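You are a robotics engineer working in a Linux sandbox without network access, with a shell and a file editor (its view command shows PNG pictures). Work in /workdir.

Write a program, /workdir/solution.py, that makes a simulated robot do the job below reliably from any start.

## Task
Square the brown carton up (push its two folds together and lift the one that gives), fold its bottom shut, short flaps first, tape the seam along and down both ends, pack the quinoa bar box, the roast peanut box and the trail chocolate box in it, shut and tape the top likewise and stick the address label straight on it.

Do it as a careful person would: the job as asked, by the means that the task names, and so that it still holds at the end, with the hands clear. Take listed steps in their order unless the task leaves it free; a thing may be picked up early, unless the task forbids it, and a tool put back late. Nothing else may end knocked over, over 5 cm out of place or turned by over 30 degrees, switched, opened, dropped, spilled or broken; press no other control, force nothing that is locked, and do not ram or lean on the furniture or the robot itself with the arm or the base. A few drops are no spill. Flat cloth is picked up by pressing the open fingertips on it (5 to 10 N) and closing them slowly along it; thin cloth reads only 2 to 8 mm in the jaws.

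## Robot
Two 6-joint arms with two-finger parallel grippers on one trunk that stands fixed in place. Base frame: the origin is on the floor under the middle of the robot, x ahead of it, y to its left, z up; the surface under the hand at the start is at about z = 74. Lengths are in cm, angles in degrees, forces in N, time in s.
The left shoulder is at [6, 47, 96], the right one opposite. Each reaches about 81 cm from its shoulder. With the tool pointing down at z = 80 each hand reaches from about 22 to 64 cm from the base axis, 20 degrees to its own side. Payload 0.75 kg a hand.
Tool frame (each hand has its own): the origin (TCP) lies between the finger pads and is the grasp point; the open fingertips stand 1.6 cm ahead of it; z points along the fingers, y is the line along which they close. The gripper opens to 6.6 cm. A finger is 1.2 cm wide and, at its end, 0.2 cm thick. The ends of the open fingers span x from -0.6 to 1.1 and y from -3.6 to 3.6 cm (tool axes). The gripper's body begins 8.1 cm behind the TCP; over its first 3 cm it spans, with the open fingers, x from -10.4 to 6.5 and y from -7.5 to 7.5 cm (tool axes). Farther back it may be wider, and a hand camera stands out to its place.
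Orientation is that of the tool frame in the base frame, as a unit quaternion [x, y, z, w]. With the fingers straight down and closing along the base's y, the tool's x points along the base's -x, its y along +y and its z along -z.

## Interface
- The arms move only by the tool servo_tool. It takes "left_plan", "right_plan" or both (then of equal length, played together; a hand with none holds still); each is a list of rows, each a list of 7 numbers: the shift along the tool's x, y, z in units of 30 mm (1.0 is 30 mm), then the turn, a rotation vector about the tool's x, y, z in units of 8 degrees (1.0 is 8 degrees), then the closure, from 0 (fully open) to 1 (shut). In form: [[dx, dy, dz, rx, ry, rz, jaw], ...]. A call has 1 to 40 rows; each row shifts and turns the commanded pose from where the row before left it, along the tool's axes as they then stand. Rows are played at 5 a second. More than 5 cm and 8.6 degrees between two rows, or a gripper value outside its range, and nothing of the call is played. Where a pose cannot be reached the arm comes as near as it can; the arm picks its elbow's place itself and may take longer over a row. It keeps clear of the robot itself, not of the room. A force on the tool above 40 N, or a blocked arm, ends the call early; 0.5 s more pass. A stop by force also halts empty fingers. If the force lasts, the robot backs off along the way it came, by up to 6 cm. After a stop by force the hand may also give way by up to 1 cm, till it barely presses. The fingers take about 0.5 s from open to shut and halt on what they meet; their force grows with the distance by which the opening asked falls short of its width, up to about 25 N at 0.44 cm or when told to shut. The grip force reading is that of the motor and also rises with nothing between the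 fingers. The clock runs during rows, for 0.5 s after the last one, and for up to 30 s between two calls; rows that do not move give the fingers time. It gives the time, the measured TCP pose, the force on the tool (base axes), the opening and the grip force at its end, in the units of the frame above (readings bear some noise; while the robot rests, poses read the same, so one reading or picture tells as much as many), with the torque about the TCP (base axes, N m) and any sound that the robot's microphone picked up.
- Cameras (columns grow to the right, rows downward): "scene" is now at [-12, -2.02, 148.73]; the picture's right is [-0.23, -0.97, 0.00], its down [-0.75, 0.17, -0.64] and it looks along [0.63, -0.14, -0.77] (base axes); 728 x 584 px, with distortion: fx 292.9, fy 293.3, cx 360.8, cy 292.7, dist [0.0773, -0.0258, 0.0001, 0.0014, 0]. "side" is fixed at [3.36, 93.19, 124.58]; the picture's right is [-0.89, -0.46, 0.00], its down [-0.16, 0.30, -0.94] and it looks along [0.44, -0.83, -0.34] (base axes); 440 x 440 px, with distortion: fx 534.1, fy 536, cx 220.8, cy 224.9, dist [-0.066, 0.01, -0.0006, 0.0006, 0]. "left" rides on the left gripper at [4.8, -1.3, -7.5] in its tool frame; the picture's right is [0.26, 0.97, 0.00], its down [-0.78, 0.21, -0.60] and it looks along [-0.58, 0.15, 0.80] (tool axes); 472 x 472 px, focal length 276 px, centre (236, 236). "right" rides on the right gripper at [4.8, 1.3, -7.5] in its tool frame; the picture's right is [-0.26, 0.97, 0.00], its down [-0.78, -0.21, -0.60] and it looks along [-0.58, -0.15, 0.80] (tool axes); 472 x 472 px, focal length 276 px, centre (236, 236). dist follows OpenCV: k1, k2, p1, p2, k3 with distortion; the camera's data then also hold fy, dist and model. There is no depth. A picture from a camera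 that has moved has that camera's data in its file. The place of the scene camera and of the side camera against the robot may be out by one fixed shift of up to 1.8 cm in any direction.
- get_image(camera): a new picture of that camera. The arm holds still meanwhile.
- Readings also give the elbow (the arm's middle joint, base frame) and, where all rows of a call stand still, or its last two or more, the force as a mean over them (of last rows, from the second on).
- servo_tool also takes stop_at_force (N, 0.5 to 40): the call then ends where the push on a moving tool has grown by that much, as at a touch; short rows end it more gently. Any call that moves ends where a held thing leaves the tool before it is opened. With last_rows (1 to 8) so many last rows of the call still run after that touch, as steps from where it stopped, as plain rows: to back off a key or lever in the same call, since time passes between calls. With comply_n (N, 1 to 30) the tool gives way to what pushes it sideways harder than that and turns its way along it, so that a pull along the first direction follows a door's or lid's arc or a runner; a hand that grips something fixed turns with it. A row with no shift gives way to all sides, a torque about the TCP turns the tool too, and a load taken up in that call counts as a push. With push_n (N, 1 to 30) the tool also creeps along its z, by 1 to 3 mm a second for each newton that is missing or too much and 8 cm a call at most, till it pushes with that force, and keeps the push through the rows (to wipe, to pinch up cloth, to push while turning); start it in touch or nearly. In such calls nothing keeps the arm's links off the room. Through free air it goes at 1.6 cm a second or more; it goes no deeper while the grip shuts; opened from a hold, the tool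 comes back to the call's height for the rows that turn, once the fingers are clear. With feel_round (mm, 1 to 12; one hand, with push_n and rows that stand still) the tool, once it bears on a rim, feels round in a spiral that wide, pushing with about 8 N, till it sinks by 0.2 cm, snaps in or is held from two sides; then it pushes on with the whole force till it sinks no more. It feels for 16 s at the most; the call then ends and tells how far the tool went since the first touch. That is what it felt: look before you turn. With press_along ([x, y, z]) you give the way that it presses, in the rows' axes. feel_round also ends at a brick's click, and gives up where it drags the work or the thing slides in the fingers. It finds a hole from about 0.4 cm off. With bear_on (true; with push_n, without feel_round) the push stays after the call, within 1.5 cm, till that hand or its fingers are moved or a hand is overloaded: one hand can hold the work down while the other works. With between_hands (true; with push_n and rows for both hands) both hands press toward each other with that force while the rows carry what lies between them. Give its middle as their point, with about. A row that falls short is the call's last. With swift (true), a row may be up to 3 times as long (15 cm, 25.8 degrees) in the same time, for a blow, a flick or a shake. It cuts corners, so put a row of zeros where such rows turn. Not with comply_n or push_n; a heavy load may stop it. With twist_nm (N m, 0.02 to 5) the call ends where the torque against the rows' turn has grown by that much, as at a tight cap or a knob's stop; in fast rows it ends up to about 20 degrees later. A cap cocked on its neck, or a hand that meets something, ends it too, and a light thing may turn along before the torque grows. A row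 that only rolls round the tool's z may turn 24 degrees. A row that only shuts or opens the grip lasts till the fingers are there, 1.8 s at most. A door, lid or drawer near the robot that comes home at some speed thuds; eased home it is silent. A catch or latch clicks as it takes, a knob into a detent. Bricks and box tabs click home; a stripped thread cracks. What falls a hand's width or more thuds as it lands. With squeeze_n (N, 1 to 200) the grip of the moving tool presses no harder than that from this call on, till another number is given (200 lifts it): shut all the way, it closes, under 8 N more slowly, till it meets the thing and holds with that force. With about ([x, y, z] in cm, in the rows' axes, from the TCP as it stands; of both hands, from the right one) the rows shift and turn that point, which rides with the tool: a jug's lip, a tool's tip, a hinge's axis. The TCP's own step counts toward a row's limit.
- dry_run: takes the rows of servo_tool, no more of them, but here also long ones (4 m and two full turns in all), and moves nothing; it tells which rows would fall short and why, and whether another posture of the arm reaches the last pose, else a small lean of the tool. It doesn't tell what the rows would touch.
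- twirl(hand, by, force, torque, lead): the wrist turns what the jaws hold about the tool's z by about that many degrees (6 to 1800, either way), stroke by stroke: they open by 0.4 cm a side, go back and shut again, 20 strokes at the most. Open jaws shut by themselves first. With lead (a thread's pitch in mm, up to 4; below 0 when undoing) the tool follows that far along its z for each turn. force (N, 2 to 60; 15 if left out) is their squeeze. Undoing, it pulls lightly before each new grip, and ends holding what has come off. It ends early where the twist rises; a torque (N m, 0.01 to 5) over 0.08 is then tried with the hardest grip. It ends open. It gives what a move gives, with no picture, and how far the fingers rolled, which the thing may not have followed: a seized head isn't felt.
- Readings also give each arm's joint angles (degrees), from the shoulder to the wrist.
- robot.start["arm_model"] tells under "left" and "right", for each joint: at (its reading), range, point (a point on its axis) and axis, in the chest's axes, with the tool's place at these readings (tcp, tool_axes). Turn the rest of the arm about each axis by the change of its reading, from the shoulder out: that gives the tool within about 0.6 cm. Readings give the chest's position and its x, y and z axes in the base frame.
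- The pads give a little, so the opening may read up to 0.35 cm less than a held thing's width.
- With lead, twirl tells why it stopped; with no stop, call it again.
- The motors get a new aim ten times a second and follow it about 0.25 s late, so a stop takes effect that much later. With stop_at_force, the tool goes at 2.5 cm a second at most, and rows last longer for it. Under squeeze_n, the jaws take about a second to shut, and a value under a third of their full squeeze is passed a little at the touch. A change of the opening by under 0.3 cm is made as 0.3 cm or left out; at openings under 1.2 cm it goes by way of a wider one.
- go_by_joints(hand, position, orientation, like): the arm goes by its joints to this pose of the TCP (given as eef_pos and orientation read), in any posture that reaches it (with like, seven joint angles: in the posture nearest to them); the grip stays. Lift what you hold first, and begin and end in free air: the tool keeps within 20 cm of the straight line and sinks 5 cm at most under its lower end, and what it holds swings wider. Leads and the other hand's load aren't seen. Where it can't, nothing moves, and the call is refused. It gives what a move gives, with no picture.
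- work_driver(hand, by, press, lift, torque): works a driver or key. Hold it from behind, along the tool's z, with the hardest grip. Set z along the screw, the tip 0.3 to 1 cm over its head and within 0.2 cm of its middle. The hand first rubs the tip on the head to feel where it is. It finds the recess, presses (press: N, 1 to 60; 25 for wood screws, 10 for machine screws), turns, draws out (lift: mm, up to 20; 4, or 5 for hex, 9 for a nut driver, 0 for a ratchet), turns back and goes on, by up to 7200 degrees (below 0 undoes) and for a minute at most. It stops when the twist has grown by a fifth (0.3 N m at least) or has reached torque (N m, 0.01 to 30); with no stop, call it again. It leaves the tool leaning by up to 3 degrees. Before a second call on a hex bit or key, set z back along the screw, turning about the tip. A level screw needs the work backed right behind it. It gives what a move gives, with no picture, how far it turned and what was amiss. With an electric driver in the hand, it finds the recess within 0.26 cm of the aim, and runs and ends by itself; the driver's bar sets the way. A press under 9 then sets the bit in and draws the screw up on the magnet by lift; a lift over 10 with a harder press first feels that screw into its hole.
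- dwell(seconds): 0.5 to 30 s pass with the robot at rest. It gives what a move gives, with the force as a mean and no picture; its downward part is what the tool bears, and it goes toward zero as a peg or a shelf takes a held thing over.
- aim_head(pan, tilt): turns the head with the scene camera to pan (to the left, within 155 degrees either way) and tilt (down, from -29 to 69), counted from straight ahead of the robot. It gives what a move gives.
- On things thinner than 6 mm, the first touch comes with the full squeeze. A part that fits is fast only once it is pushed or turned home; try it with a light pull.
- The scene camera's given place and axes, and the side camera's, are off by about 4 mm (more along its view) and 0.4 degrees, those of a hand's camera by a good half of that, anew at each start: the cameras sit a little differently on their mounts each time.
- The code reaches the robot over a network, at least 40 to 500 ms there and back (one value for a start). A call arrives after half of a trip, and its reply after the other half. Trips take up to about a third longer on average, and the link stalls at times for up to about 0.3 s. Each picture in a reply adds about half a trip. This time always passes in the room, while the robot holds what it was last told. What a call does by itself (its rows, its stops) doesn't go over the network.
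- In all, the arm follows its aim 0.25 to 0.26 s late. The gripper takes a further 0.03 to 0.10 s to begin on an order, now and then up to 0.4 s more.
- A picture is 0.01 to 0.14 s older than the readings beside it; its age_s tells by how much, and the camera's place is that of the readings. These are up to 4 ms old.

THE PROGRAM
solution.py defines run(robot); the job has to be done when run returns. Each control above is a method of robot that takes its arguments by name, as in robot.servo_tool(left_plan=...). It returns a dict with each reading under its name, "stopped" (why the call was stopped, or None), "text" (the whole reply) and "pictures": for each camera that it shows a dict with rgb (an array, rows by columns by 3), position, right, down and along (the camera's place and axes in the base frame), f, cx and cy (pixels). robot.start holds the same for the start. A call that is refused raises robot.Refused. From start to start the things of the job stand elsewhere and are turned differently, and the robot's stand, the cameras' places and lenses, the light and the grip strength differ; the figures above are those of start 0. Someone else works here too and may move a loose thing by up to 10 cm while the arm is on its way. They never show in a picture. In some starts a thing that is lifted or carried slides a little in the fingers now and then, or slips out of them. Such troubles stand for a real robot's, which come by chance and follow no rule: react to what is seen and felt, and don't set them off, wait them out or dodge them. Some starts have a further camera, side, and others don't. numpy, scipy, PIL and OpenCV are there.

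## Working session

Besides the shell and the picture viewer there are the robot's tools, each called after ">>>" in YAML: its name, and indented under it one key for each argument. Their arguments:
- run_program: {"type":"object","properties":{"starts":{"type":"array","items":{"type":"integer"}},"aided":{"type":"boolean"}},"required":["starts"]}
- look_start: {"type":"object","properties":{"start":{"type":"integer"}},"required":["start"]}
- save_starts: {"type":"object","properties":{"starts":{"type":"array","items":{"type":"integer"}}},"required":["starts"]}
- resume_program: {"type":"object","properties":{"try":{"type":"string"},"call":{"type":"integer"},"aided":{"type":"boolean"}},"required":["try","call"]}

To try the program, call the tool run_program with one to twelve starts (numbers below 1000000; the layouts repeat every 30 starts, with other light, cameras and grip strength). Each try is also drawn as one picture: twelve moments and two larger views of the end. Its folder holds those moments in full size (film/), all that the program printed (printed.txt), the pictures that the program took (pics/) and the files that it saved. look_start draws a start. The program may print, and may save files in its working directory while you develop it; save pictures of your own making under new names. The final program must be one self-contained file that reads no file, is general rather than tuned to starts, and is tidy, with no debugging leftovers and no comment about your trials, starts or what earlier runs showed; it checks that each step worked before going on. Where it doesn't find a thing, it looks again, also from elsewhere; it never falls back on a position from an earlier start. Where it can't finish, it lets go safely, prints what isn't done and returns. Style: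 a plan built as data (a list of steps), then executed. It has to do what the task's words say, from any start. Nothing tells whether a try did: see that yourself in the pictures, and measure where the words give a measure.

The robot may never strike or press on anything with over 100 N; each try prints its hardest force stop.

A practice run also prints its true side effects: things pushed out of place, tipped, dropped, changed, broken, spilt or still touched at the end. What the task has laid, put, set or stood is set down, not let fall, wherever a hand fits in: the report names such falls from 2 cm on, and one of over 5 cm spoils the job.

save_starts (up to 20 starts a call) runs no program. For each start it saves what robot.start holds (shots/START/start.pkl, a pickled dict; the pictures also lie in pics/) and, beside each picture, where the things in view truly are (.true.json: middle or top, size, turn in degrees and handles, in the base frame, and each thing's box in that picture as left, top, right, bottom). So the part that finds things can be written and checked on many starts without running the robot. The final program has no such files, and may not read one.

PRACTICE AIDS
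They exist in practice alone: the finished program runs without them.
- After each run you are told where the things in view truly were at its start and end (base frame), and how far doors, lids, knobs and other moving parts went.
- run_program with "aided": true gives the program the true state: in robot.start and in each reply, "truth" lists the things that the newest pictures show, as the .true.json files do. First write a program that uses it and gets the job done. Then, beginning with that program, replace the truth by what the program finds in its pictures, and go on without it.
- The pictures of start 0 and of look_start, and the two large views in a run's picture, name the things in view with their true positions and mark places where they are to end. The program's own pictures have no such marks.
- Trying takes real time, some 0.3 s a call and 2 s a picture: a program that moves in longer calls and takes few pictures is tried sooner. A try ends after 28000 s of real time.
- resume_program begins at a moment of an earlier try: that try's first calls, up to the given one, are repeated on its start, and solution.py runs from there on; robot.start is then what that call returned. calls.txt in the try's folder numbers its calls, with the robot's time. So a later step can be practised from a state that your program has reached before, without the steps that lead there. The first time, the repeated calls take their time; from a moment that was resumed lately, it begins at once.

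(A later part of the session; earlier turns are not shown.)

```bash
cd /workdir; cut -c1-230 runs/073_start3/notes.txt | grep -v "90. 90. 90. 90" | grep -v "0.0, 12.0)" | sed -E 's/ (fb|bb|lb|rb)=90//g' | head -130
```

```text
#0 -- 0 line up the cameras with the arms
#27 cal (3204, 3565)
#28 -- 1 find the things
#31 carton [ 52.2 -24.4  74.5] yaw -89 wall 1 q 0.49 [] T [51.4, -16.3, 74.2] -88.0 0
#35 -- 2 move the roast peanut box out of the way
#47 -- 3 move the quinoa bar box out of the way
#59 -- 4 move the trail chocolate box out of the way
#77 -- 5 square the carton up
#78 carton [ 52.2 -24.4  74.5] yaw -89 wall 1 q 0.49 [] T [51.4, -16.3, 74.2] -88.0 0
#87 carton [ 41.7 -19.3  74.6] yaw -87 wall 2 q 0.49 [] T [41.1, -11.5, 74.2] -86.0 0
#88 carton [ 41.7 -19.3  74.6] yaw -87 wall 2 q 0.49 [] T [41.1, -11.5, 74.2] -86.0 0
#93   hold L lag[0.2 0.3 0. ] F[-1.  4.  7.] R lag[-0.1 -0.  -0.5] F[-1. -5.  2.] T [41.3, -11.8, 74.2] -87.0 0 lw=59
#98 carton [ 41.8 -19.   77.4] yaw -88 wall 24 q 0.46 [] T [41.3, -11.8, 74.2] -86.0 0
#102   hold L lag[-0.5  0.  -0.2] F[-2.  8.  1.] R lag[-0.1  0.4 -0.1] F[-5. -7. 18.] T [41.3, -12.1, 74.2] -86.0 0 lw=85 rw=85
#106   hold L lag[0.1 0.  0.1] F[ 3. -1. -2.] R lag[-0.   0.1 -0.1] F[-6. -5.  9.] T [41.5, -12.2, 74.2] -87.0 0 rw=135 lw=135
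#110 carton [ 41.3 -12.9  81.8] yaw -88 wall 92 q 0.46 [] T [41.3, -12.6, 74.2] -87.0 0
#110 -- 6 stand it bottom up
#111 carton [ 41.3 -12.8  81.8] yaw -88 wall 90 q 0.46 [] T [41.3, -12.6, 74.2] -87.0 0
#118 carton [ 41.3 -14.5  81.5] yaw -90 wall 72 q 0.49 [] T [41.3, -12.0, 74.2] -89.0 0 rw=72
#118 TROUBLE the carton has not turned [('steps', 't = carry_out(job, actions)'), ('carry_out', 'action(job, *arguments)'), ('stand_up', 'self.carry(self.carton.way_to(self.spot("standing"), turn(Z,')] L lag[-0.  -0.1 -0.2] F[ 3. 
#125 carton [ 41.3 -14.5  81.5] yaw -90 wall 72 q 0.49 [] T [41.3, -12.0, 74.2] -89.0 0 rw=72
#132 carton [50.4 -9.8 86.5] yaw -61 wall 70 q 0.43 [6. 1. 4. 6.] T [42.4, -10.7, 86.6] -61.0 90
#132 -- 7 fold the bottom's short flaps
#133 carton [50.5 -9.8 86.5] yaw -60 wall 70 q 0.44 [6. 2. 4. 6.] T [42.4, -10.7, 86.6] -61.0 90
#141 carton [44.2 -8.5 86.5] yaw -90 wall 77 q 0.48 [ 8. -3.  1.  0.] T [36.5, -6.6, 86.6] -90.0 90
#142 carton [44.2 -8.6 86.5] yaw -90 wall 76 q 0.50 [ 8. -3.  1. -0.] T [36.5, -6.6, 86.6] -90.0 90
#156   hold L lag[ 0.1 -0.1  0.4] F[-0.  0. -2.] R lag[-0.   0.2  0.1] F[-3. -1.  4.] T [36.6, -8.3, 87.0] -89.0 90 rb=112 lw=88
#171   hold L lag[-0.2 -0.1 -0. ] F[-4.  2.  4.] R lag[-0.2 -0.1 -0.1] F[ 3.  0. -3.] T [36.4, -8.1, 86.9] -87.0 90 lb=110 rb=67 lw=87
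#183   hold L lag[-0.8 -0.2 -0.6] F[-3.  2.  5.] R lag[ 0.1 -0.2 -0.4] F[-4. -2.  8.] T [36.4, -7.6, 86.6] -89.0 90 rb=146 lb=140 rw=86 lw=86
#187 carton [44.2 -8.5 86.5] yaw -90 wall 88 q 0.55 [ 3. -2. 88. 85.] T [36.3, -7.9, 86.6] -90.0 90
#187 -- 8 turn it for taping the bottom
#188 carton [44.3 -8.5 86.5] yaw -90 wall 88 q 0.56 [ 2. -2. 86. 87.] T [36.3, -7.9, 86.6] -90.0 90
#196 carton [ 42.5 -12.5  86.5] yaw -44 wall 86 q 0.61 [ 5.  0. 94. 22.] T [36.7, -17.5, 86.6] -44.0 90
#196 -- 9 fold the bottom's long flaps
#197 carton [ 42.5 -12.5  86.5] yaw -44 wall 86 q 0.62 [ 5.  0. 94. 22.] T [36.7, -17.5, 86.6] -44.0 90
#220   hold L lag[ 0.2  0.2 -0.3] F[ 3. -3. 16.] R lag[ 0.1 -0.  -0. ] F[-1.  1.  3.] T [36.8, -17.6, 86.6] -43.0 90 lw=88 ft=5
#224 carton [ 42.9 -12.1  86.5] yaw -44 wall 87 q 0.59 [ 50.  82.  94. -32.] T [37.1, -17.3, 86.6] -43.0 90
#224 TROUBLE a flap has sprung back [('steps', 't = carry_out(job, actions)'), ('carry_out', 'action(job, *arguments)'), ('fold_long', 'self.check_flaps(False, (53, 53), 17)')] L lag[ 0.2  0.  -0.3] F[ 3. -1. -0.] R lag[ 0.1  0.1 
#231 carton [ 42.9 -12.1  86.5] yaw -44 wall 87 q 0.57 [ 50.  82.  94. -32.] T [37.1, -17.3, 86.6] -43.0 90
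#254   hold L lag[ 0.1  0.1 -0.1] F[-0. -0.  6.] R lag[-0.2 -0.1 -0.4] F[ 2. -0. 13.] T [37.0, -17.5, 86.6] -42.0 90 lw=88 bt=6 ft=-3
#258 carton [ 42.3 -12.5  86.5] yaw -42 wall 87 q 0.60 [ 50.  56.  92. -32.] T [36.7, -17.8, 86.6] -42.0 90
#258 -- 10 tape the bottom
#259 carton [ 42.3 -12.5  86.5] yaw -42 wall 87 q 0.60 [ 50.  55.  92. -32.] T [36.7, -17.8, 86.6] -42.0 90
#260 carton [ 42.3 -12.5  86.5] yaw -42 wall 87 q 0.60 [ 50.  56.  92. -32.] T [36.7, -17.8, 86.6] -42.0 90
#262 TROUBLE the move was stopped: stopped in row 14 (left hand): the force on the tool passed its limit at 41 N (the readings are from after the stop); the commanded pose is now the measured one [('carry_out', 'action(job, *argum
#269 carton [ 42.  -12.4  86.5] yaw -42 wall 87 q 0.58 [ 52.  56.  93. -32.] T [36.2, -17.6, 86.6] -42.0 90
#270 carton [ 42.  -12.4  86.5] yaw -42 wall 87 q 0.58 [ 52.  56.  93. -32.] T [36.2, -17.6, 86.6] -42.0 90
#283    (-13.8, 3.0, -25.0, -90.0)  roller [-15.1  -0.2   3.9] true [-14.8  -0.3   4. ] [-9. -1. -7.] 2.19 
#284    gauge [0.2 0.4 0.2] q 10
#286    (-13.3, -4.2, -25.0, -90.0)  roller [-14.7  -0.3  -4. ] true [-14.3  -0.6  -3.6] [10.  0. -3.] 2.19 
#288    (-11.3, -4.2, -25.0, -90.0, 0.0)  roller [-12.7  -0.3  -3.9] true [-12.1  -0.4  -3.4] [ 8.  2. -4.] 2.19 
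#290    (-11.3, -4.2, -25.0, -90.0, 7.0)  roller [-12.3  -0.3  -4. ] true [-12.1  -0.4  -4. ] [10. -2. -3.] 2.23 rip
#292    (-11.3, -0.5, -25.0, -90.0, 0.0)  roller [-12.9  -0.3  -0.1] true [-12.3  -0.5   0.1] [ 1.  0. -7.] 2.19 rip
#294    (-11.8, 1.8, -12.5, -90.0)  roller [-13.1  -0.4   2.1] true [-12.6  -0.5   2.2] [ 8.  2. -3.] 2.19 
#297    (-10.2, 0.8, 0.0, 0.0, 0.0)  roller [-10.1  -0.1   2.5] true [-9.6 -0.3  2.5] [ 6.  2. -2.] 2.19 
#298    gauge [ 0.1 -0.3  0. ] q 10
#301    (-10.2, 0.8, 0.0, 0.0, 0.0)  roller [-10.2   0.1   2.2] true [-9.8 -0.3  2.5] [ 2.  1. -4.] 2.19 
#313    gauge [ 0.2 -0.1  0. ] q 9
#325    (12.5, 0.0, 50.0)  roller [13.1 -0.6  1.7] true [13.7 -0.4  1.9] [-0. -6. -6.] 2.19 
#328    (12.2, 0.0, 56.0, 90.0)  roller [13.6 -0.2 -0.3] true [14.3 -0.1 -0.1] [-0.  6. -4.] 2.19 
#330    (11.8, -1.9, 62.0, 90.0)  roller [13.1 -0.2 -1.3] true [13.9 -0.2 -1. ] [ 1. -2. -3.] 2.19 
#332    (11.3, -1.9, 62.0, 90.0, 0.0)  roller [12.7 -0.5 -0.6] true [13.4 -0.3 -0.5] [ 1. -6. -4.] 2.19 
#334    (11.3, -1.9, 62.0, 90.0, 7.0)  roller [11.9 -0.5 -0.8] true [13.2 -0.3 -1.2] [-3. -3. -4.] 2.23 rip
#336    (11.3, -5.7, 62.0, 90.0, 0.0)  roller [12.9 -0.4 -5.5] true [14.4 -0.1 -6. ] [ 0. -2. -4.] 2.25 rip, rip
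#338    (11.8, -4.0, 36.0, 90.0)  roller [13.3 -0.2 -3.5] true [14.8  0.1 -3.6] [-0. -6. -4.] 2.25 
#340    (11.8, -4.0, 36.0, 90.0)  roller [13.4 -0.2 -3.5] true [15.2 -0.1 -3.6] [-0. -5. -4.] 2.26 snap
#342    (0.0, 8.0, 10.0)  roller [ 0.1 -0.1  9.8] true [ 1.9 -0.3 10.3] [-1. -1. -7.] 2.26 
#353 taped [1 1 1 1 1 1 1 1 1 1 1 1 1]
#355 taped [1 1]
#356 -- 11 turn the carton over
#364 carton [39.1 -8.2 85.4] yaw 88 wall 90 q 0.40 [] T [38.7, -15.2, 85.3] 88.0 87
#373 carton [40.5  0.9 79.3] yaw 177 wall 89 q 0.48 [92.  2. -3.  5.] T [40.1, -6.7, 79.2] 177.0 90
#373 -- 12 spread the top flaps
#374 carton [40.5  0.8 79.3] yaw 177 wall 88 q 0.48 [92.  2. -3.  5.] T [40.1, -6.7, 79.2] 177.0 90
#379   hold L lag[0.4 0.3 0.2] F[ 4. -6. -2.] R lag[ 0.5 -0.5 -0.1] F[-1.  2.  4.] T [39.7, -6.5, 79.2] 177.0 90 ft=-69 bt=-15 rw=87 lw=87
#385 carton [40.4  1.  79.3] yaw 176 wall 87 q 0.52 [-38.  -0.  -4.   4.] T [39.8, -6.5, 79.2] 176.0 90
#385 -- 13 pack the quinoa bar box
#386 carton [40.4  1.  79.3] yaw 176 wall 87 q 0.53 [-39.   0.  -4.   4.] T [39.8, -6.5, 79.2] 176.0 90
#399 -- 14 pack the roast peanut box
#400 carton [40.3  1.  79.3] yaw 176 wall 87 q 0.53 [-39.   0.  -4.   6.] T [39.6, -6.5, 79.2] 176.0 90
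#413 -- 15 pack the trail chocolate box
#414 carton [40.3  1.  79.3] yaw 176 wall 87 q 0.54 [-39.   0.  -3.   4.] T [39.6, -6.5, 79.2] 176.0 90
#427 -- 16 raise the top flaps
#428 carton [40.3  1.  79.3] yaw 176 wall 87 q 0.50 [-39.   0.  -4.   4.] T [39.6, -6.5, 79.2] 176.0 90
#433   hold L lag[0.2 0.2 0.1] F[-0. -1.  3.] R lag[-0.   0.1 -0.1] F[-5. -9. -1.] T [39.5, -6.4, 79.3] 176.0 90 bt=-8 ft=21 rw=87 lw=87
#439 carton [40.   1.1 79.3] yaw 176 wall 88 q 0.46 [90.  0. -3.  4.] T [39.5, -6.4, 79.2] 176.0 90
#439 TROUBLE a flap has sprung back [('steps', 't = carry_out(job, actions)'), ('carry_out', 'action(job, *arguments)'), ('bend', 'self.check_flaps(False, (left[2], right[2]), 20)')] L lag[ 0.2  0.1 -0.1] F[ 3. -1.  0.] R lag[0.3 
#446 carton [40.   1.1 79.3] yaw 176 wall 88 q 0.47 [90.  0. -3.  4.] T [39.5, -6.4, 79.2] 176.0 90
#451   hold L lag[ 0.  -0.   0.3] F[-2.  2.  3.] R lag[ 0.1 -0.  -0.3] F[ -5. -10.   1.] T [39.7, -6.0, 79.3] 177.0 90 bt=-7 ft=34 rw=87 lw=87
#457 carton [40.7  3.5 79.3] yaw 170 wall 87 q 0.41 [10. -0.  0.  3.] T [39.4, -3.8, 79.2] 171.0 90
#457 -- 17 fold the top's short flaps
#458 carton [40.7  3.5 79.3] yaw 171 wall 87 q 0.41 [10. -0.  0.  3.] T [39.4, -3.8, 79.2] 171.0 90
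#466 carton [42.8 -7.3 79.3] yaw 94 wall 85 q 0.41 [  4. -21.  12.  -0.] T [34.5, -8.3, 79.2] 95.0 90
#467 carton [42.8 -7.3 79.3] yaw 94 wall 85 q 0.41 [  4. -21.  12.  -0.] T [34.5, -8.3, 79.2] 95.0 90
#474 TROUBLE the move was stopped: stopped in row 2 (right hand): the arm was blocked (hand on something outside); the commanded pose is now the measured one [('fold_upright', 'self.break_crease(paths, folding, last, backing, lamb
#481 carton [43.3 -6.9 79.3] yaw 92 wall 92 q 0.45 [  6. -16.   0.  11.] T [34.9, -6.6, 79.2] 93.0 90
#482 carton [43.4 -6.9 79.3] yaw 92 wall 92 q 0.46 [  5. -14.  -2.  10.] T [34.9, -6.6, 79.2] 93.0 90
#489 TROUBLE the move was stopped: stopped in row 2 (right hand): the arm was blocked (hand on something outside); the commanded pose is now the measured one [('fold_upright', 'self.break_crease(paths, folding, last, backing, lamb
#496 carton [44.  -6.6 79.3] yaw 89 wall 92 q 0.43 [  4. -10.   0.  18.] T [35.5, -5.8, 79.2] 90.0 90
#504 carton [42.7 -6.7 79.3] yaw 94 wall 86 q 0.43 [  4. -24. -16.   0.] T [34.4, -7.6, 79.2] 95.0 90
#505 carton [42.7 -6.7 79.3] yaw 94 wall 86 q 0.45 [  4. -23.   1.  -0.] T [34.4, -7.6, 79.2] 95.0 90
#512 TROUBLE the move was stopped: stopped in row 2 (right hand): the arm was blocked (hand on something outside); the commanded pose is now the measured one [('fold_upright', 'self.break_crease(paths, folding, last, backing, lamb
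#519 carton [43.3 -5.4 79.3] yaw 92 wall 85 q 0.45 [  6. -14.   8.   2.] T [35.0, -6.1, 79.2] 93.0 90
#527 carton [42.7 -7.6 79.3] yaw 93 wall 85 q 0.43 [  4. -22.   0.   2.] T [34.6, -8.5, 79.2] 95.0 90
#528 carton [42.8 -7.6 79.3] yaw 95 wall 85 q 0.42 [  4. -20.  12.   3.] T [34.6, -8.5, 79.2] 95.0 90
#535 TROUBLE the move was stopped: stopped in row 2 (right hand): the arm was blocked (hand on something outside); the commanded pose is now the measured one [('fold_upright', 'self.break_crease(paths, folding, last, backing, lamb
```

```bash
cd /workdir && wc -l src/*.py && cat src/50_job.py
```

```text
  130 src/10_geo.py
  151 src/20_arm.py
  100 src/30_cal.py
  132 src/35_room.py
   54 src/37_poses.py
  253 src/40_see.py
  721 src/50_job.py
  106 src/60_tape.py
   57 src/80_plan.py
   70 src/dev_post.py
   21 src/dev_pre.py
 1795 total

# ---------------------------------------------------------------- the job

SURVEY = np.array([[0, -20, 152, 80, 38, -42], [18, -42, 152, -4, 26, 60], [58, -36, 162, -90, 30, 38],
                   [78, -4, 134, -62, 64, 96], [64, 0, 98, -20, 72, 70], [54, -16, 104, 4, 60, 72],
                   [50, -2, 106, 12, 56, 34], [50, 22, 60, -40, 74, -18]], float)
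DOWN = frame(-Z, y=Y)
AJAR = 12       # least angle of the carton's walls at which a fingertip gets under the fold
END = LONG / 2 + CARD
TAPE_SPOTS = np.array([(-END, -2.8), (-END, -1), *[(along, 0.4) for along in range(-10, 11, 2)], (END, -1), (END, -2.8)])
SPOTS = {"standing": (11.5, (-14, -10)), "rolling": (8, (-9, -8)), "packing": (7.5, (-3, 1)), "folding": (9.5, (-13, -8)),
         "taping": (9.5, (-14.5, -12))}


class Job:
    def __init__(self, robot):
        self.robot, self.body = robot, Body(robot)
        self.left, self.right = self.body.arms
        self.head = np.zeros(6)     # error of the scene camera
        self.corner = None          # near left corner of the table
        self.things = {}            # Blocks of what stands on the table, by name
        self.carton = None          # the carton as last seen
        self.hoped = []             # where it may have been taken since
        self.flaps = np.zeros(8)    # the angles at which its flaps should rest
        self.home = None            # where the tape gun belongs
        self.gun_hold = None        # the gun's axes in the hand
        self.put_back = {}          # for each hand that carries something, how to set it down again
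        self.attempt = 0

    # ------------------------------------------------------------ looking

    def look(self, arm=None):
        name = "scene" if arm is None else arm.side
        view = View(self.robot.get_image(camera=name)["pictures"][name], arm)
        return view.correct(self.head) if arm is None else view.correct(arm.mount, arm.zero)

    def seek(self, name, fit):
        """Find a thing with the scene camera; failing that, look again, and then from above with each hand."""
        for arm in (None, None, *self.body.arms):
            if arm is not None:
                self.body.go(arm, *self.route(arm, Pose(MIRROR[arm.side] @ vec(30, -26, 110), DOWN, OPEN)))
            found = fit(self.look(arm))
            if arm is not None:
                self.withdraw(arm)
            if found is not None:
                return found
        raise Trouble(f"the {name} was not found")

    def on_table(self, view):
        return within(view, Block(self.corner + vec(21, -55, 2), 0, vec(42, 110, 4)))

    def find_box(self, name):
        """Look for one box; the others are noted where they show."""
        def fit(view):
            region = self.on_table(view) & ~within(view, self.things["gun"])
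            boxes = {other: fit_box(view, other, region) for other in BOXES if other == name or other in self.things}
            self.things.update({other: box for other, box in boxes.items() if box is not None})
            return boxes[name]

        return self.seek(name, fit)

    def find_gun(self):
        self.things["gun"] = self.seek("tape gun", lambda view: fit_gun(view, self.on_table(view)))
        return self.things["gun"]

    def label_in(self, view):
        return fit_label(view, within(view, Block(self.corner + vec(26, -30, FEEDER[2]), 0, vec(30, 36, 0))))

    def find_label(self):
        label = self.seek("address label", self.label_in)
        self.things["label"], self.things["feeder"] = label, feeder_of(label)
        return label

    def find_carton(self):
        guesses = [guess._replace(wall=wall, flaps=self.flaps) for guess in [self.carton] + self.hoped
                   for wall in ((2, 14, 24, 40, 60, 78, 90) if guess.lying else (guess.wall,))]

        def fit(view):
            for radius, spin in ((12, 24), (24, 72)):
                found, seen = fit_carton(view, guesses, radius, range(-spin, spin + 1, 4))
                if seen > 0.3:
                    return found
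            return None

        self.carton, self.hoped = self.seek("carton", fit), []
        self.things["carton"] = self.carton._replace(flaps=self.flaps).block()
        return self.carton

    def find_flat(self):
        """Find the lying carton; gives its left fold, the direction to the other fold and the angle of its walls."""
        carton = self.find_carton()
        along = carton.axes[:, 0]
        return at_height(carton.middle - along * (LONG + WIDE * cos(carton.wall)) / 2, TABLE), yaw_of(along), carton.wall

    def find_seam(self):
        if not self.find_carton().upper.any():
            raise Trouble("the carton is not upright")
        return self.carton.seam

    def glance(self, view):
        """Follow a slight shift of the shut carton while the hands are over it; tells whether it is still there."""
        found, seen = fit_carton(view, [self.carton._replace(flaps=np.where(self.carton.upper, 90, self.flaps))], 2, (-4, 0, 4))
        if seen > 0.3:
            self.carton = found
        return seen > 0.3

    def take_stock(self):
        self.corner = find_corner(self.look())
        self.home = self.find_gun()
        self.carton = Carton(self.corner + vec(17, -62, 0), np.column_stack([-Y, Z, -X]))
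        self.find_carton()
        self.find_label()
        for name in BOXES:
            self.find_box(name)

    # ------------------------------------------------------------ moving about

    def retreat(self):
        """After a trouble: ease off, come clear, set down what is still held and withdraw."""
        body = self.body
        body.relax()
        body.move({arm: [arm.pose] for arm in body.arms}, free=False)
        loaded = [arm for arm in self.put_back if arm.opening > 1]
        for arm in body.arms:
            if arm not in loaded:
                arm.lever, gap = Z * TIP, max(arm.gap, 2.0)
                clear = shifted(backed(arm.pose, 3), Z, gap)
                body.go(arm, Pose(gap=gap), Pose(), *[clear] * (reach(arm.side, [clear]) > 0), free=False)
                self.withdraw(arm)
        chores, self.put_back = [self.put_back[arm] for arm in loaded], {}
        for chore in chores:
            chore()

    def withdraw(self, *arms):
        """Lift the hands and take them out of the scene camera's way."""
        arms = arms or self.body.arms
        rests = {arm: Pose(MIRROR[arm.side] @ vec(30, -44 if arm is self.left else -62, 104), DOWN, OPEN) for arm in arms}
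        arms = [arm for arm in arms if np.linalg.norm(arm.pose.p - rests[arm].p) > 3]
        if arms:
            self.body.move({arm: self.route(arm, rests[arm]) for arm in arms})

    def route(self, arm, pose, over=None):
        """Waypoints to a pose by way of a safe height."""
        over = self.ceiling() if over is None else over
        stops = [arm.pose, self.raised(arm, arm.pose, over), self.raised(arm, pose, over), pose]
        return [point for a, b in zip(stops, stops[1:]) for point in arm.leg(a, b)]

    def ceiling(self):
        return max([TABLE + 8] + [block.corners()[:, 2].max() for block in self.things.values()]) + 3

    @staticmethod
    def raised(arm, pose, over):
        """The pose lifted till the hand is above a height; drawn in or tipped down if that is out of reach."""
        inward = unit(at_height(MIRROR[arm.side] @ SHOULDER - pose.p, 0))
        pivot = unit(np.cross(Z, pose.axes[:, 2]) + 1e-6)
        for tilt, pull in sorted(np.ndindex(5, 13), key=lambda change: 4 * change[0] + change[1]):
            high = Pose(pose.p + inward * pull, turn(pivot, 10 * tilt) @ pose.axes, pose.gap)
            high = shifted(high, Z * max(0.0, over - hand_points(high)[:, 2].min()))
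            if reach(arm.side, [high]) > min(reach(arm.side, [pose]) - 1, 0):
                return high
        return pose

    def others(self, *names):
        return [block for name, block in self.things.items() if name not in names]

    def calibrate(self):
        self.robot.aim_head(pan=-12, tilt=47)
        self.withdraw()
        views = [self.look()]
        for k in range(len(SURVEY)):
            self.body.fly({arm: Pose(*forward(arm.side, SURVEY[(k + lead) % len(SURVEY)]), OPEN)
                           for arm, lead in ((self.left, 4), (self.right, 0))})
            views += [self.look(arm) for arm in self.body.arms]
        errors, agreeing, _ = solve_errors(views)
        if agreeing < 300:
            raise Trouble("the cameras do not agree")
        for arm, row in zip(self.body.arms, errors):
            arm.mount, arm.zero = row[:6], row[6:]
        self.head = errors[2, :6]
        self.withdraw()

    # ------------------------------------------------------------ the small boxes

    def grip_for(self, name, pitches=(0, 12, -12, 24, -24)):
        """The most upright pose in which the left hand can take a box across its width, or None."""
        box = self.things[name]
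        for pitch in pitches:
            for yaw in (wrap(box.yaw + 45, 180) - 45, wrap(box.yaw + 45, 180) + 135):
                grip = Pose(at_height(box.middle, box.middle[2] + box.size[2] / 2),
                            frame(heading(yaw, 90 - pitch), y=heading(yaw + 90)), OPEN)
                poses = [grip, backed(grip, 3), backed(grip, 6)]
                if reach("left", poses) > 3 and clearance(poses, self.others(name)) > 0.7:
                    return grip
        return None

    def slide_box(self, name, goal):
        """Draw a box over the table with two fingertips on its top."""
        box, options = self.things[name], []
        way = at_height(goal - box.middle, 0)
        top = at_height(box.middle, TABLE + box.size[2]) - unit(way) * 0.5
        for arm in self.body.arms:
            for yaw in (box.yaw + 90, box.yaw - 90):
                for lean in (0, 15, -15, 30, -30, 42, -42):
                    pose = tip_pose(top, frame(heading(yaw, 90 - lean), y=heading(yaw + 90)), 4.0)
                    poses = [pose, backed(pose, 4), backed(pose, 8), shifted(pose, way), shifted(pose, way + 4 * Z)]
                    room = clearance(poses, self.others(name) + [TABLETOP])
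                    options.append((min(room, 2) * 8 + min(reach(arm.side, poses) - 3, 0) * 20 - abs(lean) / 10, arm, pose))
        _, arm, pose = max(options, key=lambda option: option[0])
        self.body.go(arm, *self.route(arm, backed(pose, 8)), backed(pose, 2))
        self.body.go(arm, shifted(pose, -0.45 * Z), step=0.6)
        self.body.go(arm, shifted(pose, way * (1 + 0.6 / np.linalg.norm(way)) - 0.45 * Z), step=1.0, free=False)
        self.body.go(arm, shifted(arm.pose, Z), backed(arm.pose, 5), step=1.5, free=False)
        self.withdraw(arm)

    def take_box(self, name, *pitches):
        """Grip a box with the left hand and lift it a little."""
        arm = self.left
        for _ in range(6):
            self.find_box(name)
            grip = self.grip_for(name, *pitches)
            if grip is None:
                self.slide_box(name, self.open_spot(name, *pitches))
                continue
            self.body.go(arm, *self.route(arm, backed(grip, 6)))
            view, box = self.look(arm), self.things[name]
            self.things[name] = box = fit_box(view, name, within(view, box._replace(size=box.size + vec(4, 4, 0)))) or box
            grip = self.grip_for(name, *pitches) or grip
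            self.body.go(arm, backed(grip, 3.5), grip, step=1.0)
            self.body.go(arm, Pose(gap=0.0), squeeze_n=12)
            if abs(arm.opening - box.size[1]) < 0.6:
                self.put_back[arm] = partial(self.set_down, grip)
                self.body.go(arm, backed(grip, 4, 0.0), step=1.2, free=False)
                return grip
            self.body.go(arm, Pose(gap=OPEN), Pose(), backed(grip, 6), free=False)
            self.withdraw(arm)
        raise Trouble(f"the {name} could not be picked up")

    def set_down(self, pose):
        """Stand the box in the left hand on the table."""
        arm = self.left
        self.body.go(arm, *self.route(arm, shifted(pose, 2 * Z, 0.0), self.ceiling() + 2))
        self.body.go(arm, pose._replace(gap=0.0), step=0.6)
        self.put_back.pop(arm, None)
        self.body.go(arm, Pose(gap=OPEN), free=False)
        self.body.go(arm, backed(pose, 5, OPEN))
        self.withdraw(arm)

    def open_spot(self, name, *pitches):
        """The nearest free place to which a box can be slid so that the left hand can take it."""
        box = self.things[name]
        spots = [box.middle + far * heading(yaw) for far in (4, 6, 8, 11, 14, 18) for yaw in (135, 160, 110, 180, 90, 60, 0, -135)]
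        try:
            for spot in spots:
                way = np.linspace(box.corners(), box.corners() + spot - box.middle, 6)[1:].reshape(-1, 3)
                self.things[name] = box._replace(middle=spot - 1.5 * unit(spot - box.middle))
                if spot[0] > self.corner[0] + 5 and min(b.distance(way).min() for b in self.others(name)) > 0.3 and self.grip_for(name, *pitches):
                    return spot
        finally:
            self.things[name] = box
        raise Trouble(f"the {name} is out of reach")

    def set_aside(self, name, place):
        """Clear the work area: put a box by the table's left edge."""
        grip, arm, box = self.take_box(name), self.left, self.things[name]
        spin = turn(Z, wrap(-90 - yaw_of(np.cross(grip.axes[:, 1], Z))))
        middle = at_height(self.corner + vec(5 + 9.5 * place, -7.5, 0), box.middle[2])
        self.set_down(Pose(middle + spin @ (grip.p - box.middle), spin @ grip.axes))
        if np.linalg.norm(self.find_box(name).middle - middle) > 5:
            raise Trouble(f"the {name} is still in the way")

    def pack(self, name, along, floor):
        """Set a box down crosswise in the carton, so far along the seam and so high above the table."""
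        body, arm = self.body, self.left
        rim, yaw = self.find_seam()
        grip, box = self.take_box(name, (12,)), self.things[name]
        spin = turn(Z, wrap(yaw - 90 - yaw_of(grip.axes[:, 0])))
        middle = at_height(rim + heading(yaw) * along + heading(yaw + 90) * 1.3, TABLE + floor + box.size[2] / 2)
        down = Pose(middle + spin @ (grip.p - box.middle), spin @ grip.axes, 0.0)
        over = shifted(down, Z * (rim[2] + 5 - down.p[2]))
        body.go(arm, *self.route(arm, over, self.ceiling() + 1))
        body.go(arm, shifted(down, 3 * Z), step=1.2)
        body.go(arm, shifted(down, 0.2 * Z), step=0.6, free=False)
        del self.things[name], self.put_back[arm]
        body.go(arm, Pose(gap=box.size[1] + 0.6), Pose(), free=False)
        body.go(arm, shifted(down, 3 * Z, arm.gap), over._replace(gap=arm.gap), step=1.5, free=False)
< truncated lines 299-482 >
...[2]), {hand.side: self.carton.flaps[self.flap_of(hand, False)] for hand in body.arms}
        side, gap = ("right", OPEN) if angles["right"] < 25 else ("left", 3.0)

        def arrived(rim, yaw):
            return np.linalg.norm(rim - spot) < slack and abs(yaw - seam) < 3.5 * slack

        def way(flip, skew):
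            return [flap_pinch(side, rim + (spot - rim) * t, yaw + (seam - yaw) * t, angles[side], flip, 0, skew) for t in np.linspace(0, 1, 7)]

        def room(style):
            return min(reach("right", [backed(pose, back) for pose in way(*style) for back in (0, 5)]), 6) - abs(style[1]) / 10

        if arrived(rim, yaw) or angles[side] > 70:
            return
        poses = way(*max(product((1, -1), range(-30, 31, 10)), key=room))
        body.go(arm, *self.route(arm, backed(poses[0], 5, gap)))
        body.go(arm, poses[0]._replace(gap=gap), step=1.2)
        body.go(arm, Pose(gap=0.0), squeeze_n=14)
        self.hoped = [self.carton._replace(middle=spot, axes=turn(Z, seam - yaw) @ self.carton.axes)]
        body.go(arm, *[shifted(pose, 0.8 * Z) for pose in poses], poses[-1], step=1.2, swing=4, free=False)
        body.go(arm, Pose(gap=gap), free=False)
        body.go(arm, backed(poses[-1], 5, gap))
        self.withdraw(arm)
        if not arrived(*self.find_seam()):
            raise Trouble("the carton did not come along")

    def bend(self, left, right):
        """Pinch each long flap at a first angle, hold it at a second till it sets and let go at a third."""
        body, (rim, yaw) = self.body, self.find_seam()
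        angles = {self.left: left, self.right: right}

        def pinch(arm, stage, style, gap=0.0, back=0.0):
            return backed(flap_pinch(arm.side, rim, yaw, np.interp(stage, [0, 1, 2], angles[arm]), *style), back, gap)

        def room(arm, style):
            return reach(arm.side, [pinch(arm, stage, style, back=4.5 * (stage in (0, 2))) for stage in np.linspace(0, 2, 25)])

        def play(stages, gap=0.0, back=0.0, **options):
            body.move({arm: [pinch(arm, stage, styles[arm], gap, back) for stage in stages] for arm in body.arms}, **options)

        staggers = [{arm: max(((1, along), (-1, along)), key=lambda style: room(arm, style)) for arm, along in zip(body.arms, stagger)}
                    for stagger in ((7, -1), (-1, 7))]
        styles = max(staggers, key=lambda option: min(room(arm, option[arm]) for arm in body.arms))
        body.move({arm: self.route(arm, pinch(arm, 0, styles[arm], OPEN, 4.5)) for arm in body.arms})
        play([0], OPEN, step=1.2)
        play([0], squeeze_n=200)
        play(np.linspace(0, 1, 9), step=0.8, swing=3, free=False)
        body.wait(10)
        play(np.linspace(1, 2, 4), step=0.8, swing=3, free=False)
        play([2], OPEN, free=False)
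        play([2], OPEN, 4.5, step=1.5)
        self.withdraw()
        self.check_flaps(False, (left[2], right[2]), 20)

    def face_flaps(self, short, astride=None):
        """Bring the hands beside two opposite flaps; gives a function that turns {arm: stages of flap_press} into paths."""
        rim, yaw = self.find_seam()
        presses = {arm: flap_press(arm.side, rim, yaw, short, arm is astride) for arm in self.body.arms}
        self.body.move({arm: self.route(arm, press(0, 0, 3)) for arm, press in presses.items()})
        return lambda stages: {arm: [presses[arm](*stage) for stage in way] for arm, way in stages.items()}

    def break_crease(self, paths, folding, last, backing, stance):
        """Fold one flap to an angle against the other hand; stance gives that hand's stage for a share of the thrust."""
        for angle in range(10, last + 1, 10):
            folding.strain[0] *= np.interp(angle, [50, 70], [1, 0])      # the soft waist would shoot ahead as the flap gives
            self.body.insist(paths({folding: [(angle,)], backing: [stance(max(cos(angle), 0))]}), step=0.8, swing=4)
            if folding.lag @ unit(folding.goal.push) > 2.2:
                raise Trouble("a flap is stuck")

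    def fold_upright(self, paths, folding, last, backing, radius):
        """Fold one flap while the other hand backs the carton at a distance above the opposite crease."""
        self.body.move(paths({folding: [(0, 0, 2), (0, 0, 2), (0, 0)], backing: [(0, 0, 2), (0, 0, 2, radius), (0, 0, 0, radius)]}), step=0.8)
        self.break_crease(paths, folding, last, backing, lambda share: (0, share, 0, radius))

    def fold_short(self):
        """Break both creases, then hold the flaps well down in the carton, so that they spring back to level."""
        body, left, right = self.body, self.left, self.right
        paths = self.face_flaps(True)
        for folding, backing, radius in ((right, left, 3.0), (left, right, -0.8)):
            self.fold_upright(paths, folding, 110, backing, radius)
            body.wait(10)
            body.relax()
            body.move(paths({folding: [(98, 0.4), (60, 0), (60, 0, 2)],
                             backing: [(0, 0.2, 0, radius), (0, 0, 0, radius), (0, 0, 2, radius)]}), step=0.8, free=False)
        body.move(paths({left: [(60, 0, 2)] * 3 + [(60, 0)], right: [(0, 0, 2.5), (30, 0, 2), (60, 0, 2), (60, 0)]}), step=0.8)
        body.insist(paths({arm: [(angle, min(1, (angle - 60) / 25)) for angle in np.linspace(60, 145, 9)[1:]] for arm in body.arms}), step=0.8)
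        body.wait(12)
        body.relax()
        body.move(paths({arm: [(angle, 0) for angle in range(135, 94, -10)] + [(90, 0, 2)] for arm in body.arms}), step=0.8, free=False)
        self.withdraw()
        self.check_flaps(True, (88, 88), 20)

    def fold_long(self):
        """Fold one long flap, which presses the short ones level, then the other; hold both till they set."""
        body = self.body
        first, second = body.arms if self.attempt % 2 else body.arms[::-1]
        paths = self.face_flaps(False, first)
        self.fold_upright(paths, first, 90, second, 3.0)
        body.relax()
        body.move(paths({first: [(90, 1.8)], second: [(0, 0, 1.5, 3.0), (0, 0, 1.5), (0, 0)]}), step=0.8, free=False)
        self.break_crease(paths, second, 90, first, lambda share: (90, 1.8, 0, None, share))
        body.relax()
        body.move(paths({arm: [(90, 1.4)] for arm in body.arms}), free=False)
        body.wait(12)
        body.move(paths({arm: [(90, 0), (75, 0), (60, 0), (50, 0, 0.5), (50, 0, 2.5)] for arm in body.arms}), step=0.8, free=False)
        self.withdraw()
        self.check_flaps(False, (53, 53), 17)

    # ------------------------------------------------------------ taping

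    @staticmethod
    def gun_grip(gun):
        return Pose(gun.middle + gun.axes @ GUN_GRIP, frame(heading(gun.yaw, 52), y=-gun.axes[:, 1]), OPEN)

    def gun_lift(self, gun):
        """Joint angles with the gun just above a place, and high above it."""
        low = shifted(self.gun_grip(gun), 2.5 * Z)
        q = inverse("right", *low[:2])
        return q, np.r_[inverse("right", low.p + vec(-5, 0, 20), low.axes)[:3], q[3:]]

    def gun_approach(self, gun):
        """Joint angles with the open hand high above the gun, and just behind its handle."""
        q = inverse("right", *backed(self.gun_grip(gun), 7)[:2])
        return np.r_[self.gun_lift(gun)[1][:3], q[3:]], q

    def fetch_gun(self):
        """Bring a stray gun home: let it hang from the end of its handle, then lay it down on its proper side."""
        body, arm, gun, home = self.body, self.right, self.things["gun"], self.home
        blocks = self.others("gun") + [TABLETOP, TRUNK, Block(gun.middle + gun.axes[:, 0] * 4, gun.yaw, vec(11, 12, 6))]
        options = []
        for along, lean, tilt, flip in product((-12.5, -10), range(-50, 51, 10), (0, 15, -15), (1, -1)):
            axes = turn(gun.axes[:, 0], tilt) @ frame(heading(gun.yaw, 90 - lean), y=flip * gun.axes[:, 1])
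            grip = Pose(at_height(gun.middle + gun.axes @ vec(along, -1.75 * self.gun_side, 0), 76.8), axes, OPEN)
            poses = [grip, backed(grip, 5), shifted(grip, 8 * Z)]
            room = min(reach("right", poses), 6) + 4 * min(clearance(poses, blocks), 1)
            options.append((room - abs(tilt) / 8 - abs(lean) / 30 - along / 2 - flip * self.gun_side / 2, grip, along, flip))
        _, grip, along, flip = max(options, key=lambda option: option[0])
        length, end = 15.35 - along, at_height(home.middle + home.axes @ vec(along, -1.75, 0), TABLE)

        def lay(ahead, up, lean=35):
            return Pose(end + home.axes[:, 0] * ahead + Z * up, frame(heading(home.yaw, 90 - lean), y=flip * self.gun_side * home.axes[:, 1]), 0.0)

        body.go(arm, *self.route(arm, backed(grip, 5)))
        body.go(arm, grip, step=1.0)
        body.go(arm, Pose(gap=0.0), squeeze_n=15)
        high = self.raised(arm, shifted(grip, 8 * Z, 0.0), TABLE + length + 1)
        body.go(arm, shifted(grip, 8 * Z, 0.0), *arm.leg(shifted(grip, 8 * Z), high), step=1.5, free=False)
        body.go(arm, *arm.leg(high, lay(0, length + 3, 0)), lay(16, length + 3), step=2, swing=5)
        body.go(arm, *[lay(16 - length * sin(a), length * cos(a) + 2.9 * sin(a) - 0.3) for a in range(0, 37, 6)], step=0.8)
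        body.go(arm, lay(0, 2.8), step=1.0, free=False)
        body.go(arm, Pose(gap=OPEN), Pose(), backed(lay(0, 2.8), 6, OPEN), free=False)
        self.withdraw(arm)

    def take_gun(self):
        body, arm, gun = self.body, self.right, self.find_gun()
        body.go(arm, *arm.through(self.gun_approach(gun)[0]))
        view = self.look(arm)
        gun = fit_gun(view, within(view, gun._replace(size=gun.size + vec(20, 20, 0)))) or gun
        grip = self.gun_grip(gun)
        body.go(arm, *arm.through(self.gun_approach(gun)[1]))
        body.go(arm, grip, step=1.0)
        body.go(arm, Pose(gap=0.0), squeeze_n=200)
        if abs(arm.opening - 2.2) > 0.5:
            raise Trouble("the tape gun is not in the hand")
        self.put_back[arm] = self.put_gun
        self.gun_hold = grip.axes.T @ gun.axes @ turn(Y, 10)        # it tips till its handle meets the palm
        arm.lever = self.gun_hold @ (ROLLER - GUN_GRIP)
        body.go(arm, *arm.through(*self.gun_lift(gun)), step=1.5, free=False)

    def put_gun(self):
        body, arm, grip = self.body, self.right, self.gun_grip(self.home)
        low = self.carton.seam[0][2] + 8 - (arm.pose.p + arm.pose.axes @ arm.lever)[2]
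        if low > 1:
            body.go(arm, shifted(arm.pose, low * Z), step=1.5)
        body.go(arm, *arm.through(self.gun_lift(self.home)[1]))
        body.go(arm, *arm.through(self.gun_lift(self.home)[0]), step=2)
        body.go(arm, grip._replace(gap=0.0), step=0.5, free=False)
        arm.lever = Z * TIP
        self.put_back.pop(arm, None)
        body.go(arm, grip._replace(gap=0.0), Pose(gap=OPEN), Pose(), backed(grip, 7), step=1.5, free=False)
        body.go(arm, *arm.through(self.gun_approach(self.home)[0]))
        self.things["gun"] = self.home
        self.withdraw(arm)

    def tape(self):
        """Tape the seam and down both ends; the left hand holds the flaps and the carton down."""
        body, left = self.body, self.left
        rim, yaw = self.find_seam()
        body.go(left, *self.route(left, straddle(rim, yaw, 6), rim[2] + 7))
        body.go(left, straddle(rim, yaw, 3.5, 4), straddle(rim, yaw, 0, 10), straddle(rim, yaw, 0, 24), step=0.7)
        if not self.glance(self.look()) or left.lag[2] < -1.5:
            raise Trouble("the flaps are not held shut")
        self.take_gun()
        run = TapeRun(self)
        run.far_half()
        body.go(left, straddle(rim, yaw), straddle(rim, yaw, 3), steady(rim, yaw, 3), steady(rim, yaw), steady(rim, yaw, 0, 22), step=1.0, free=False)
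        run.near_half()
        body.go(left, steady(rim, yaw), steady(rim, yaw, 4), free=False)
        self.withdraw(left)
        self.put_gun()

    def check_tape(self):
        """Look at the seam and at the near end, and with the right hand at the far end."""
        self.flaps[self.carton.upper] = 90
        arm, (rim, yaw) = self.right, self.find_seam()
        way, across = heading(yaw), heading(yaw + 90)
        spots = rim + TAPE_SPOTS @ [way, Z]
        near = taped(self.look(), spots[2:], across)
        self.body.go(arm, *self.route(arm, Pose(rim - 18 * way + 3 * Z, frame(-Z + 0.25 * X, x=-way), OPEN)))
        far = taped(self.look(arm), spots[:2], across)
        self.withdraw(arm)
        if not (near.all() and far.all()):
            raise Trouble("the tape has gaps")

    # ------------------------------------------------------------ the label

    def stick_label(self):
        """Peel the label off its feeder and lay it along the seam; the right hand holds it while the left lets go, then smooths it."""
        body, left, right = self.body, self.left, self.right
        (rim, seam), label = self.find_seam(), self.find_label()
        patch = Block(rim + heading(seam - 90) * 3.1 + 0.45 * Z, seam - 180, LABEL)

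        def room(skew):
            grips = [label_grip(where, skew, up, 3.0) for where in (label, patch) for up in (0, 4, 11)]
            poses = grips + [backed(grip, 4) for grip in grips[::3]]
            return min(reach("left", poses) / 3, clearance(poses[:3] + poses[6:7], self.others("label", "feeder")), 1.8) - abs(skew) / 100

        def press(along, force=0.0, up=0.0):
            return tip_pose(patch.middle + patch.axes[:, 0] * along + Z * (0.2 + up), frame(heading(seam, 70), x=-Z), 4.0, -Z * force)

        def dabs(*places):
            return [press(along, force, up) for along in places for force, up in ((0, 0.7), (0, 0), (8, 0), (8, 0), (0, 0))]

        skew = max(range(-20, 75, 3), key=room)
        body.go(left, *self.route(left, backed(label_grip(label, skew, 0, 3.0), 4)))
        body.go(left, label_grip(label, skew, 0, 3.0), step=0.8)
        body.go(left, Pose(gap=0.0), squeeze_n=200)
        body.go(left, *[label_grip(label, skew, up) for up in (1, 2, 3, 4, 5, 6.5, 11)], step=0.6, swing=3, free=False)
        body.go(left, *left.leg(left.pose, label_grip(patch, skew, 10)), step=2)
        if self.label_in(self.look()):
            raise Trouble("the label has stayed on its feeder")
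        body.go(left, *[label_grip(patch, skew, up) for up in (6.5, 5, 4)], step=0.6, swing=3)
        body.go(left, *[label_grip(patch, skew, up) for up in (3, 2, 1, 0.2)], step=0.4, swing=3, free=False)
        body.go(right, *self.route(right, press(4.9, 0, 3)))
        body.go(right, *dabs(4.9, 3.5, 2.1, 0.7)[:-1], step=0.6)
        loose, out = label_grip(patch, skew, 0.5, 1.2), 3 * heading(seam)
        body.go(left, loose, Pose(), free=False)
        body.go(left, shifted(loose, out), step=0.4, free=False)
        body.go(left, shifted(backed(loose, 5), 2 * Z + out), free=False)
        body.go(right, press(0.7), press(0.7, 0, 0.7), *dabs(-0.7, -2.1, -3.5, -4.9), press(-4.9, 0, 3), step=0.6, free=False)
        self.withdraw()
        if not printed_on(self.look(), patch):
            raise Trouble("the label is not on the carton")
```

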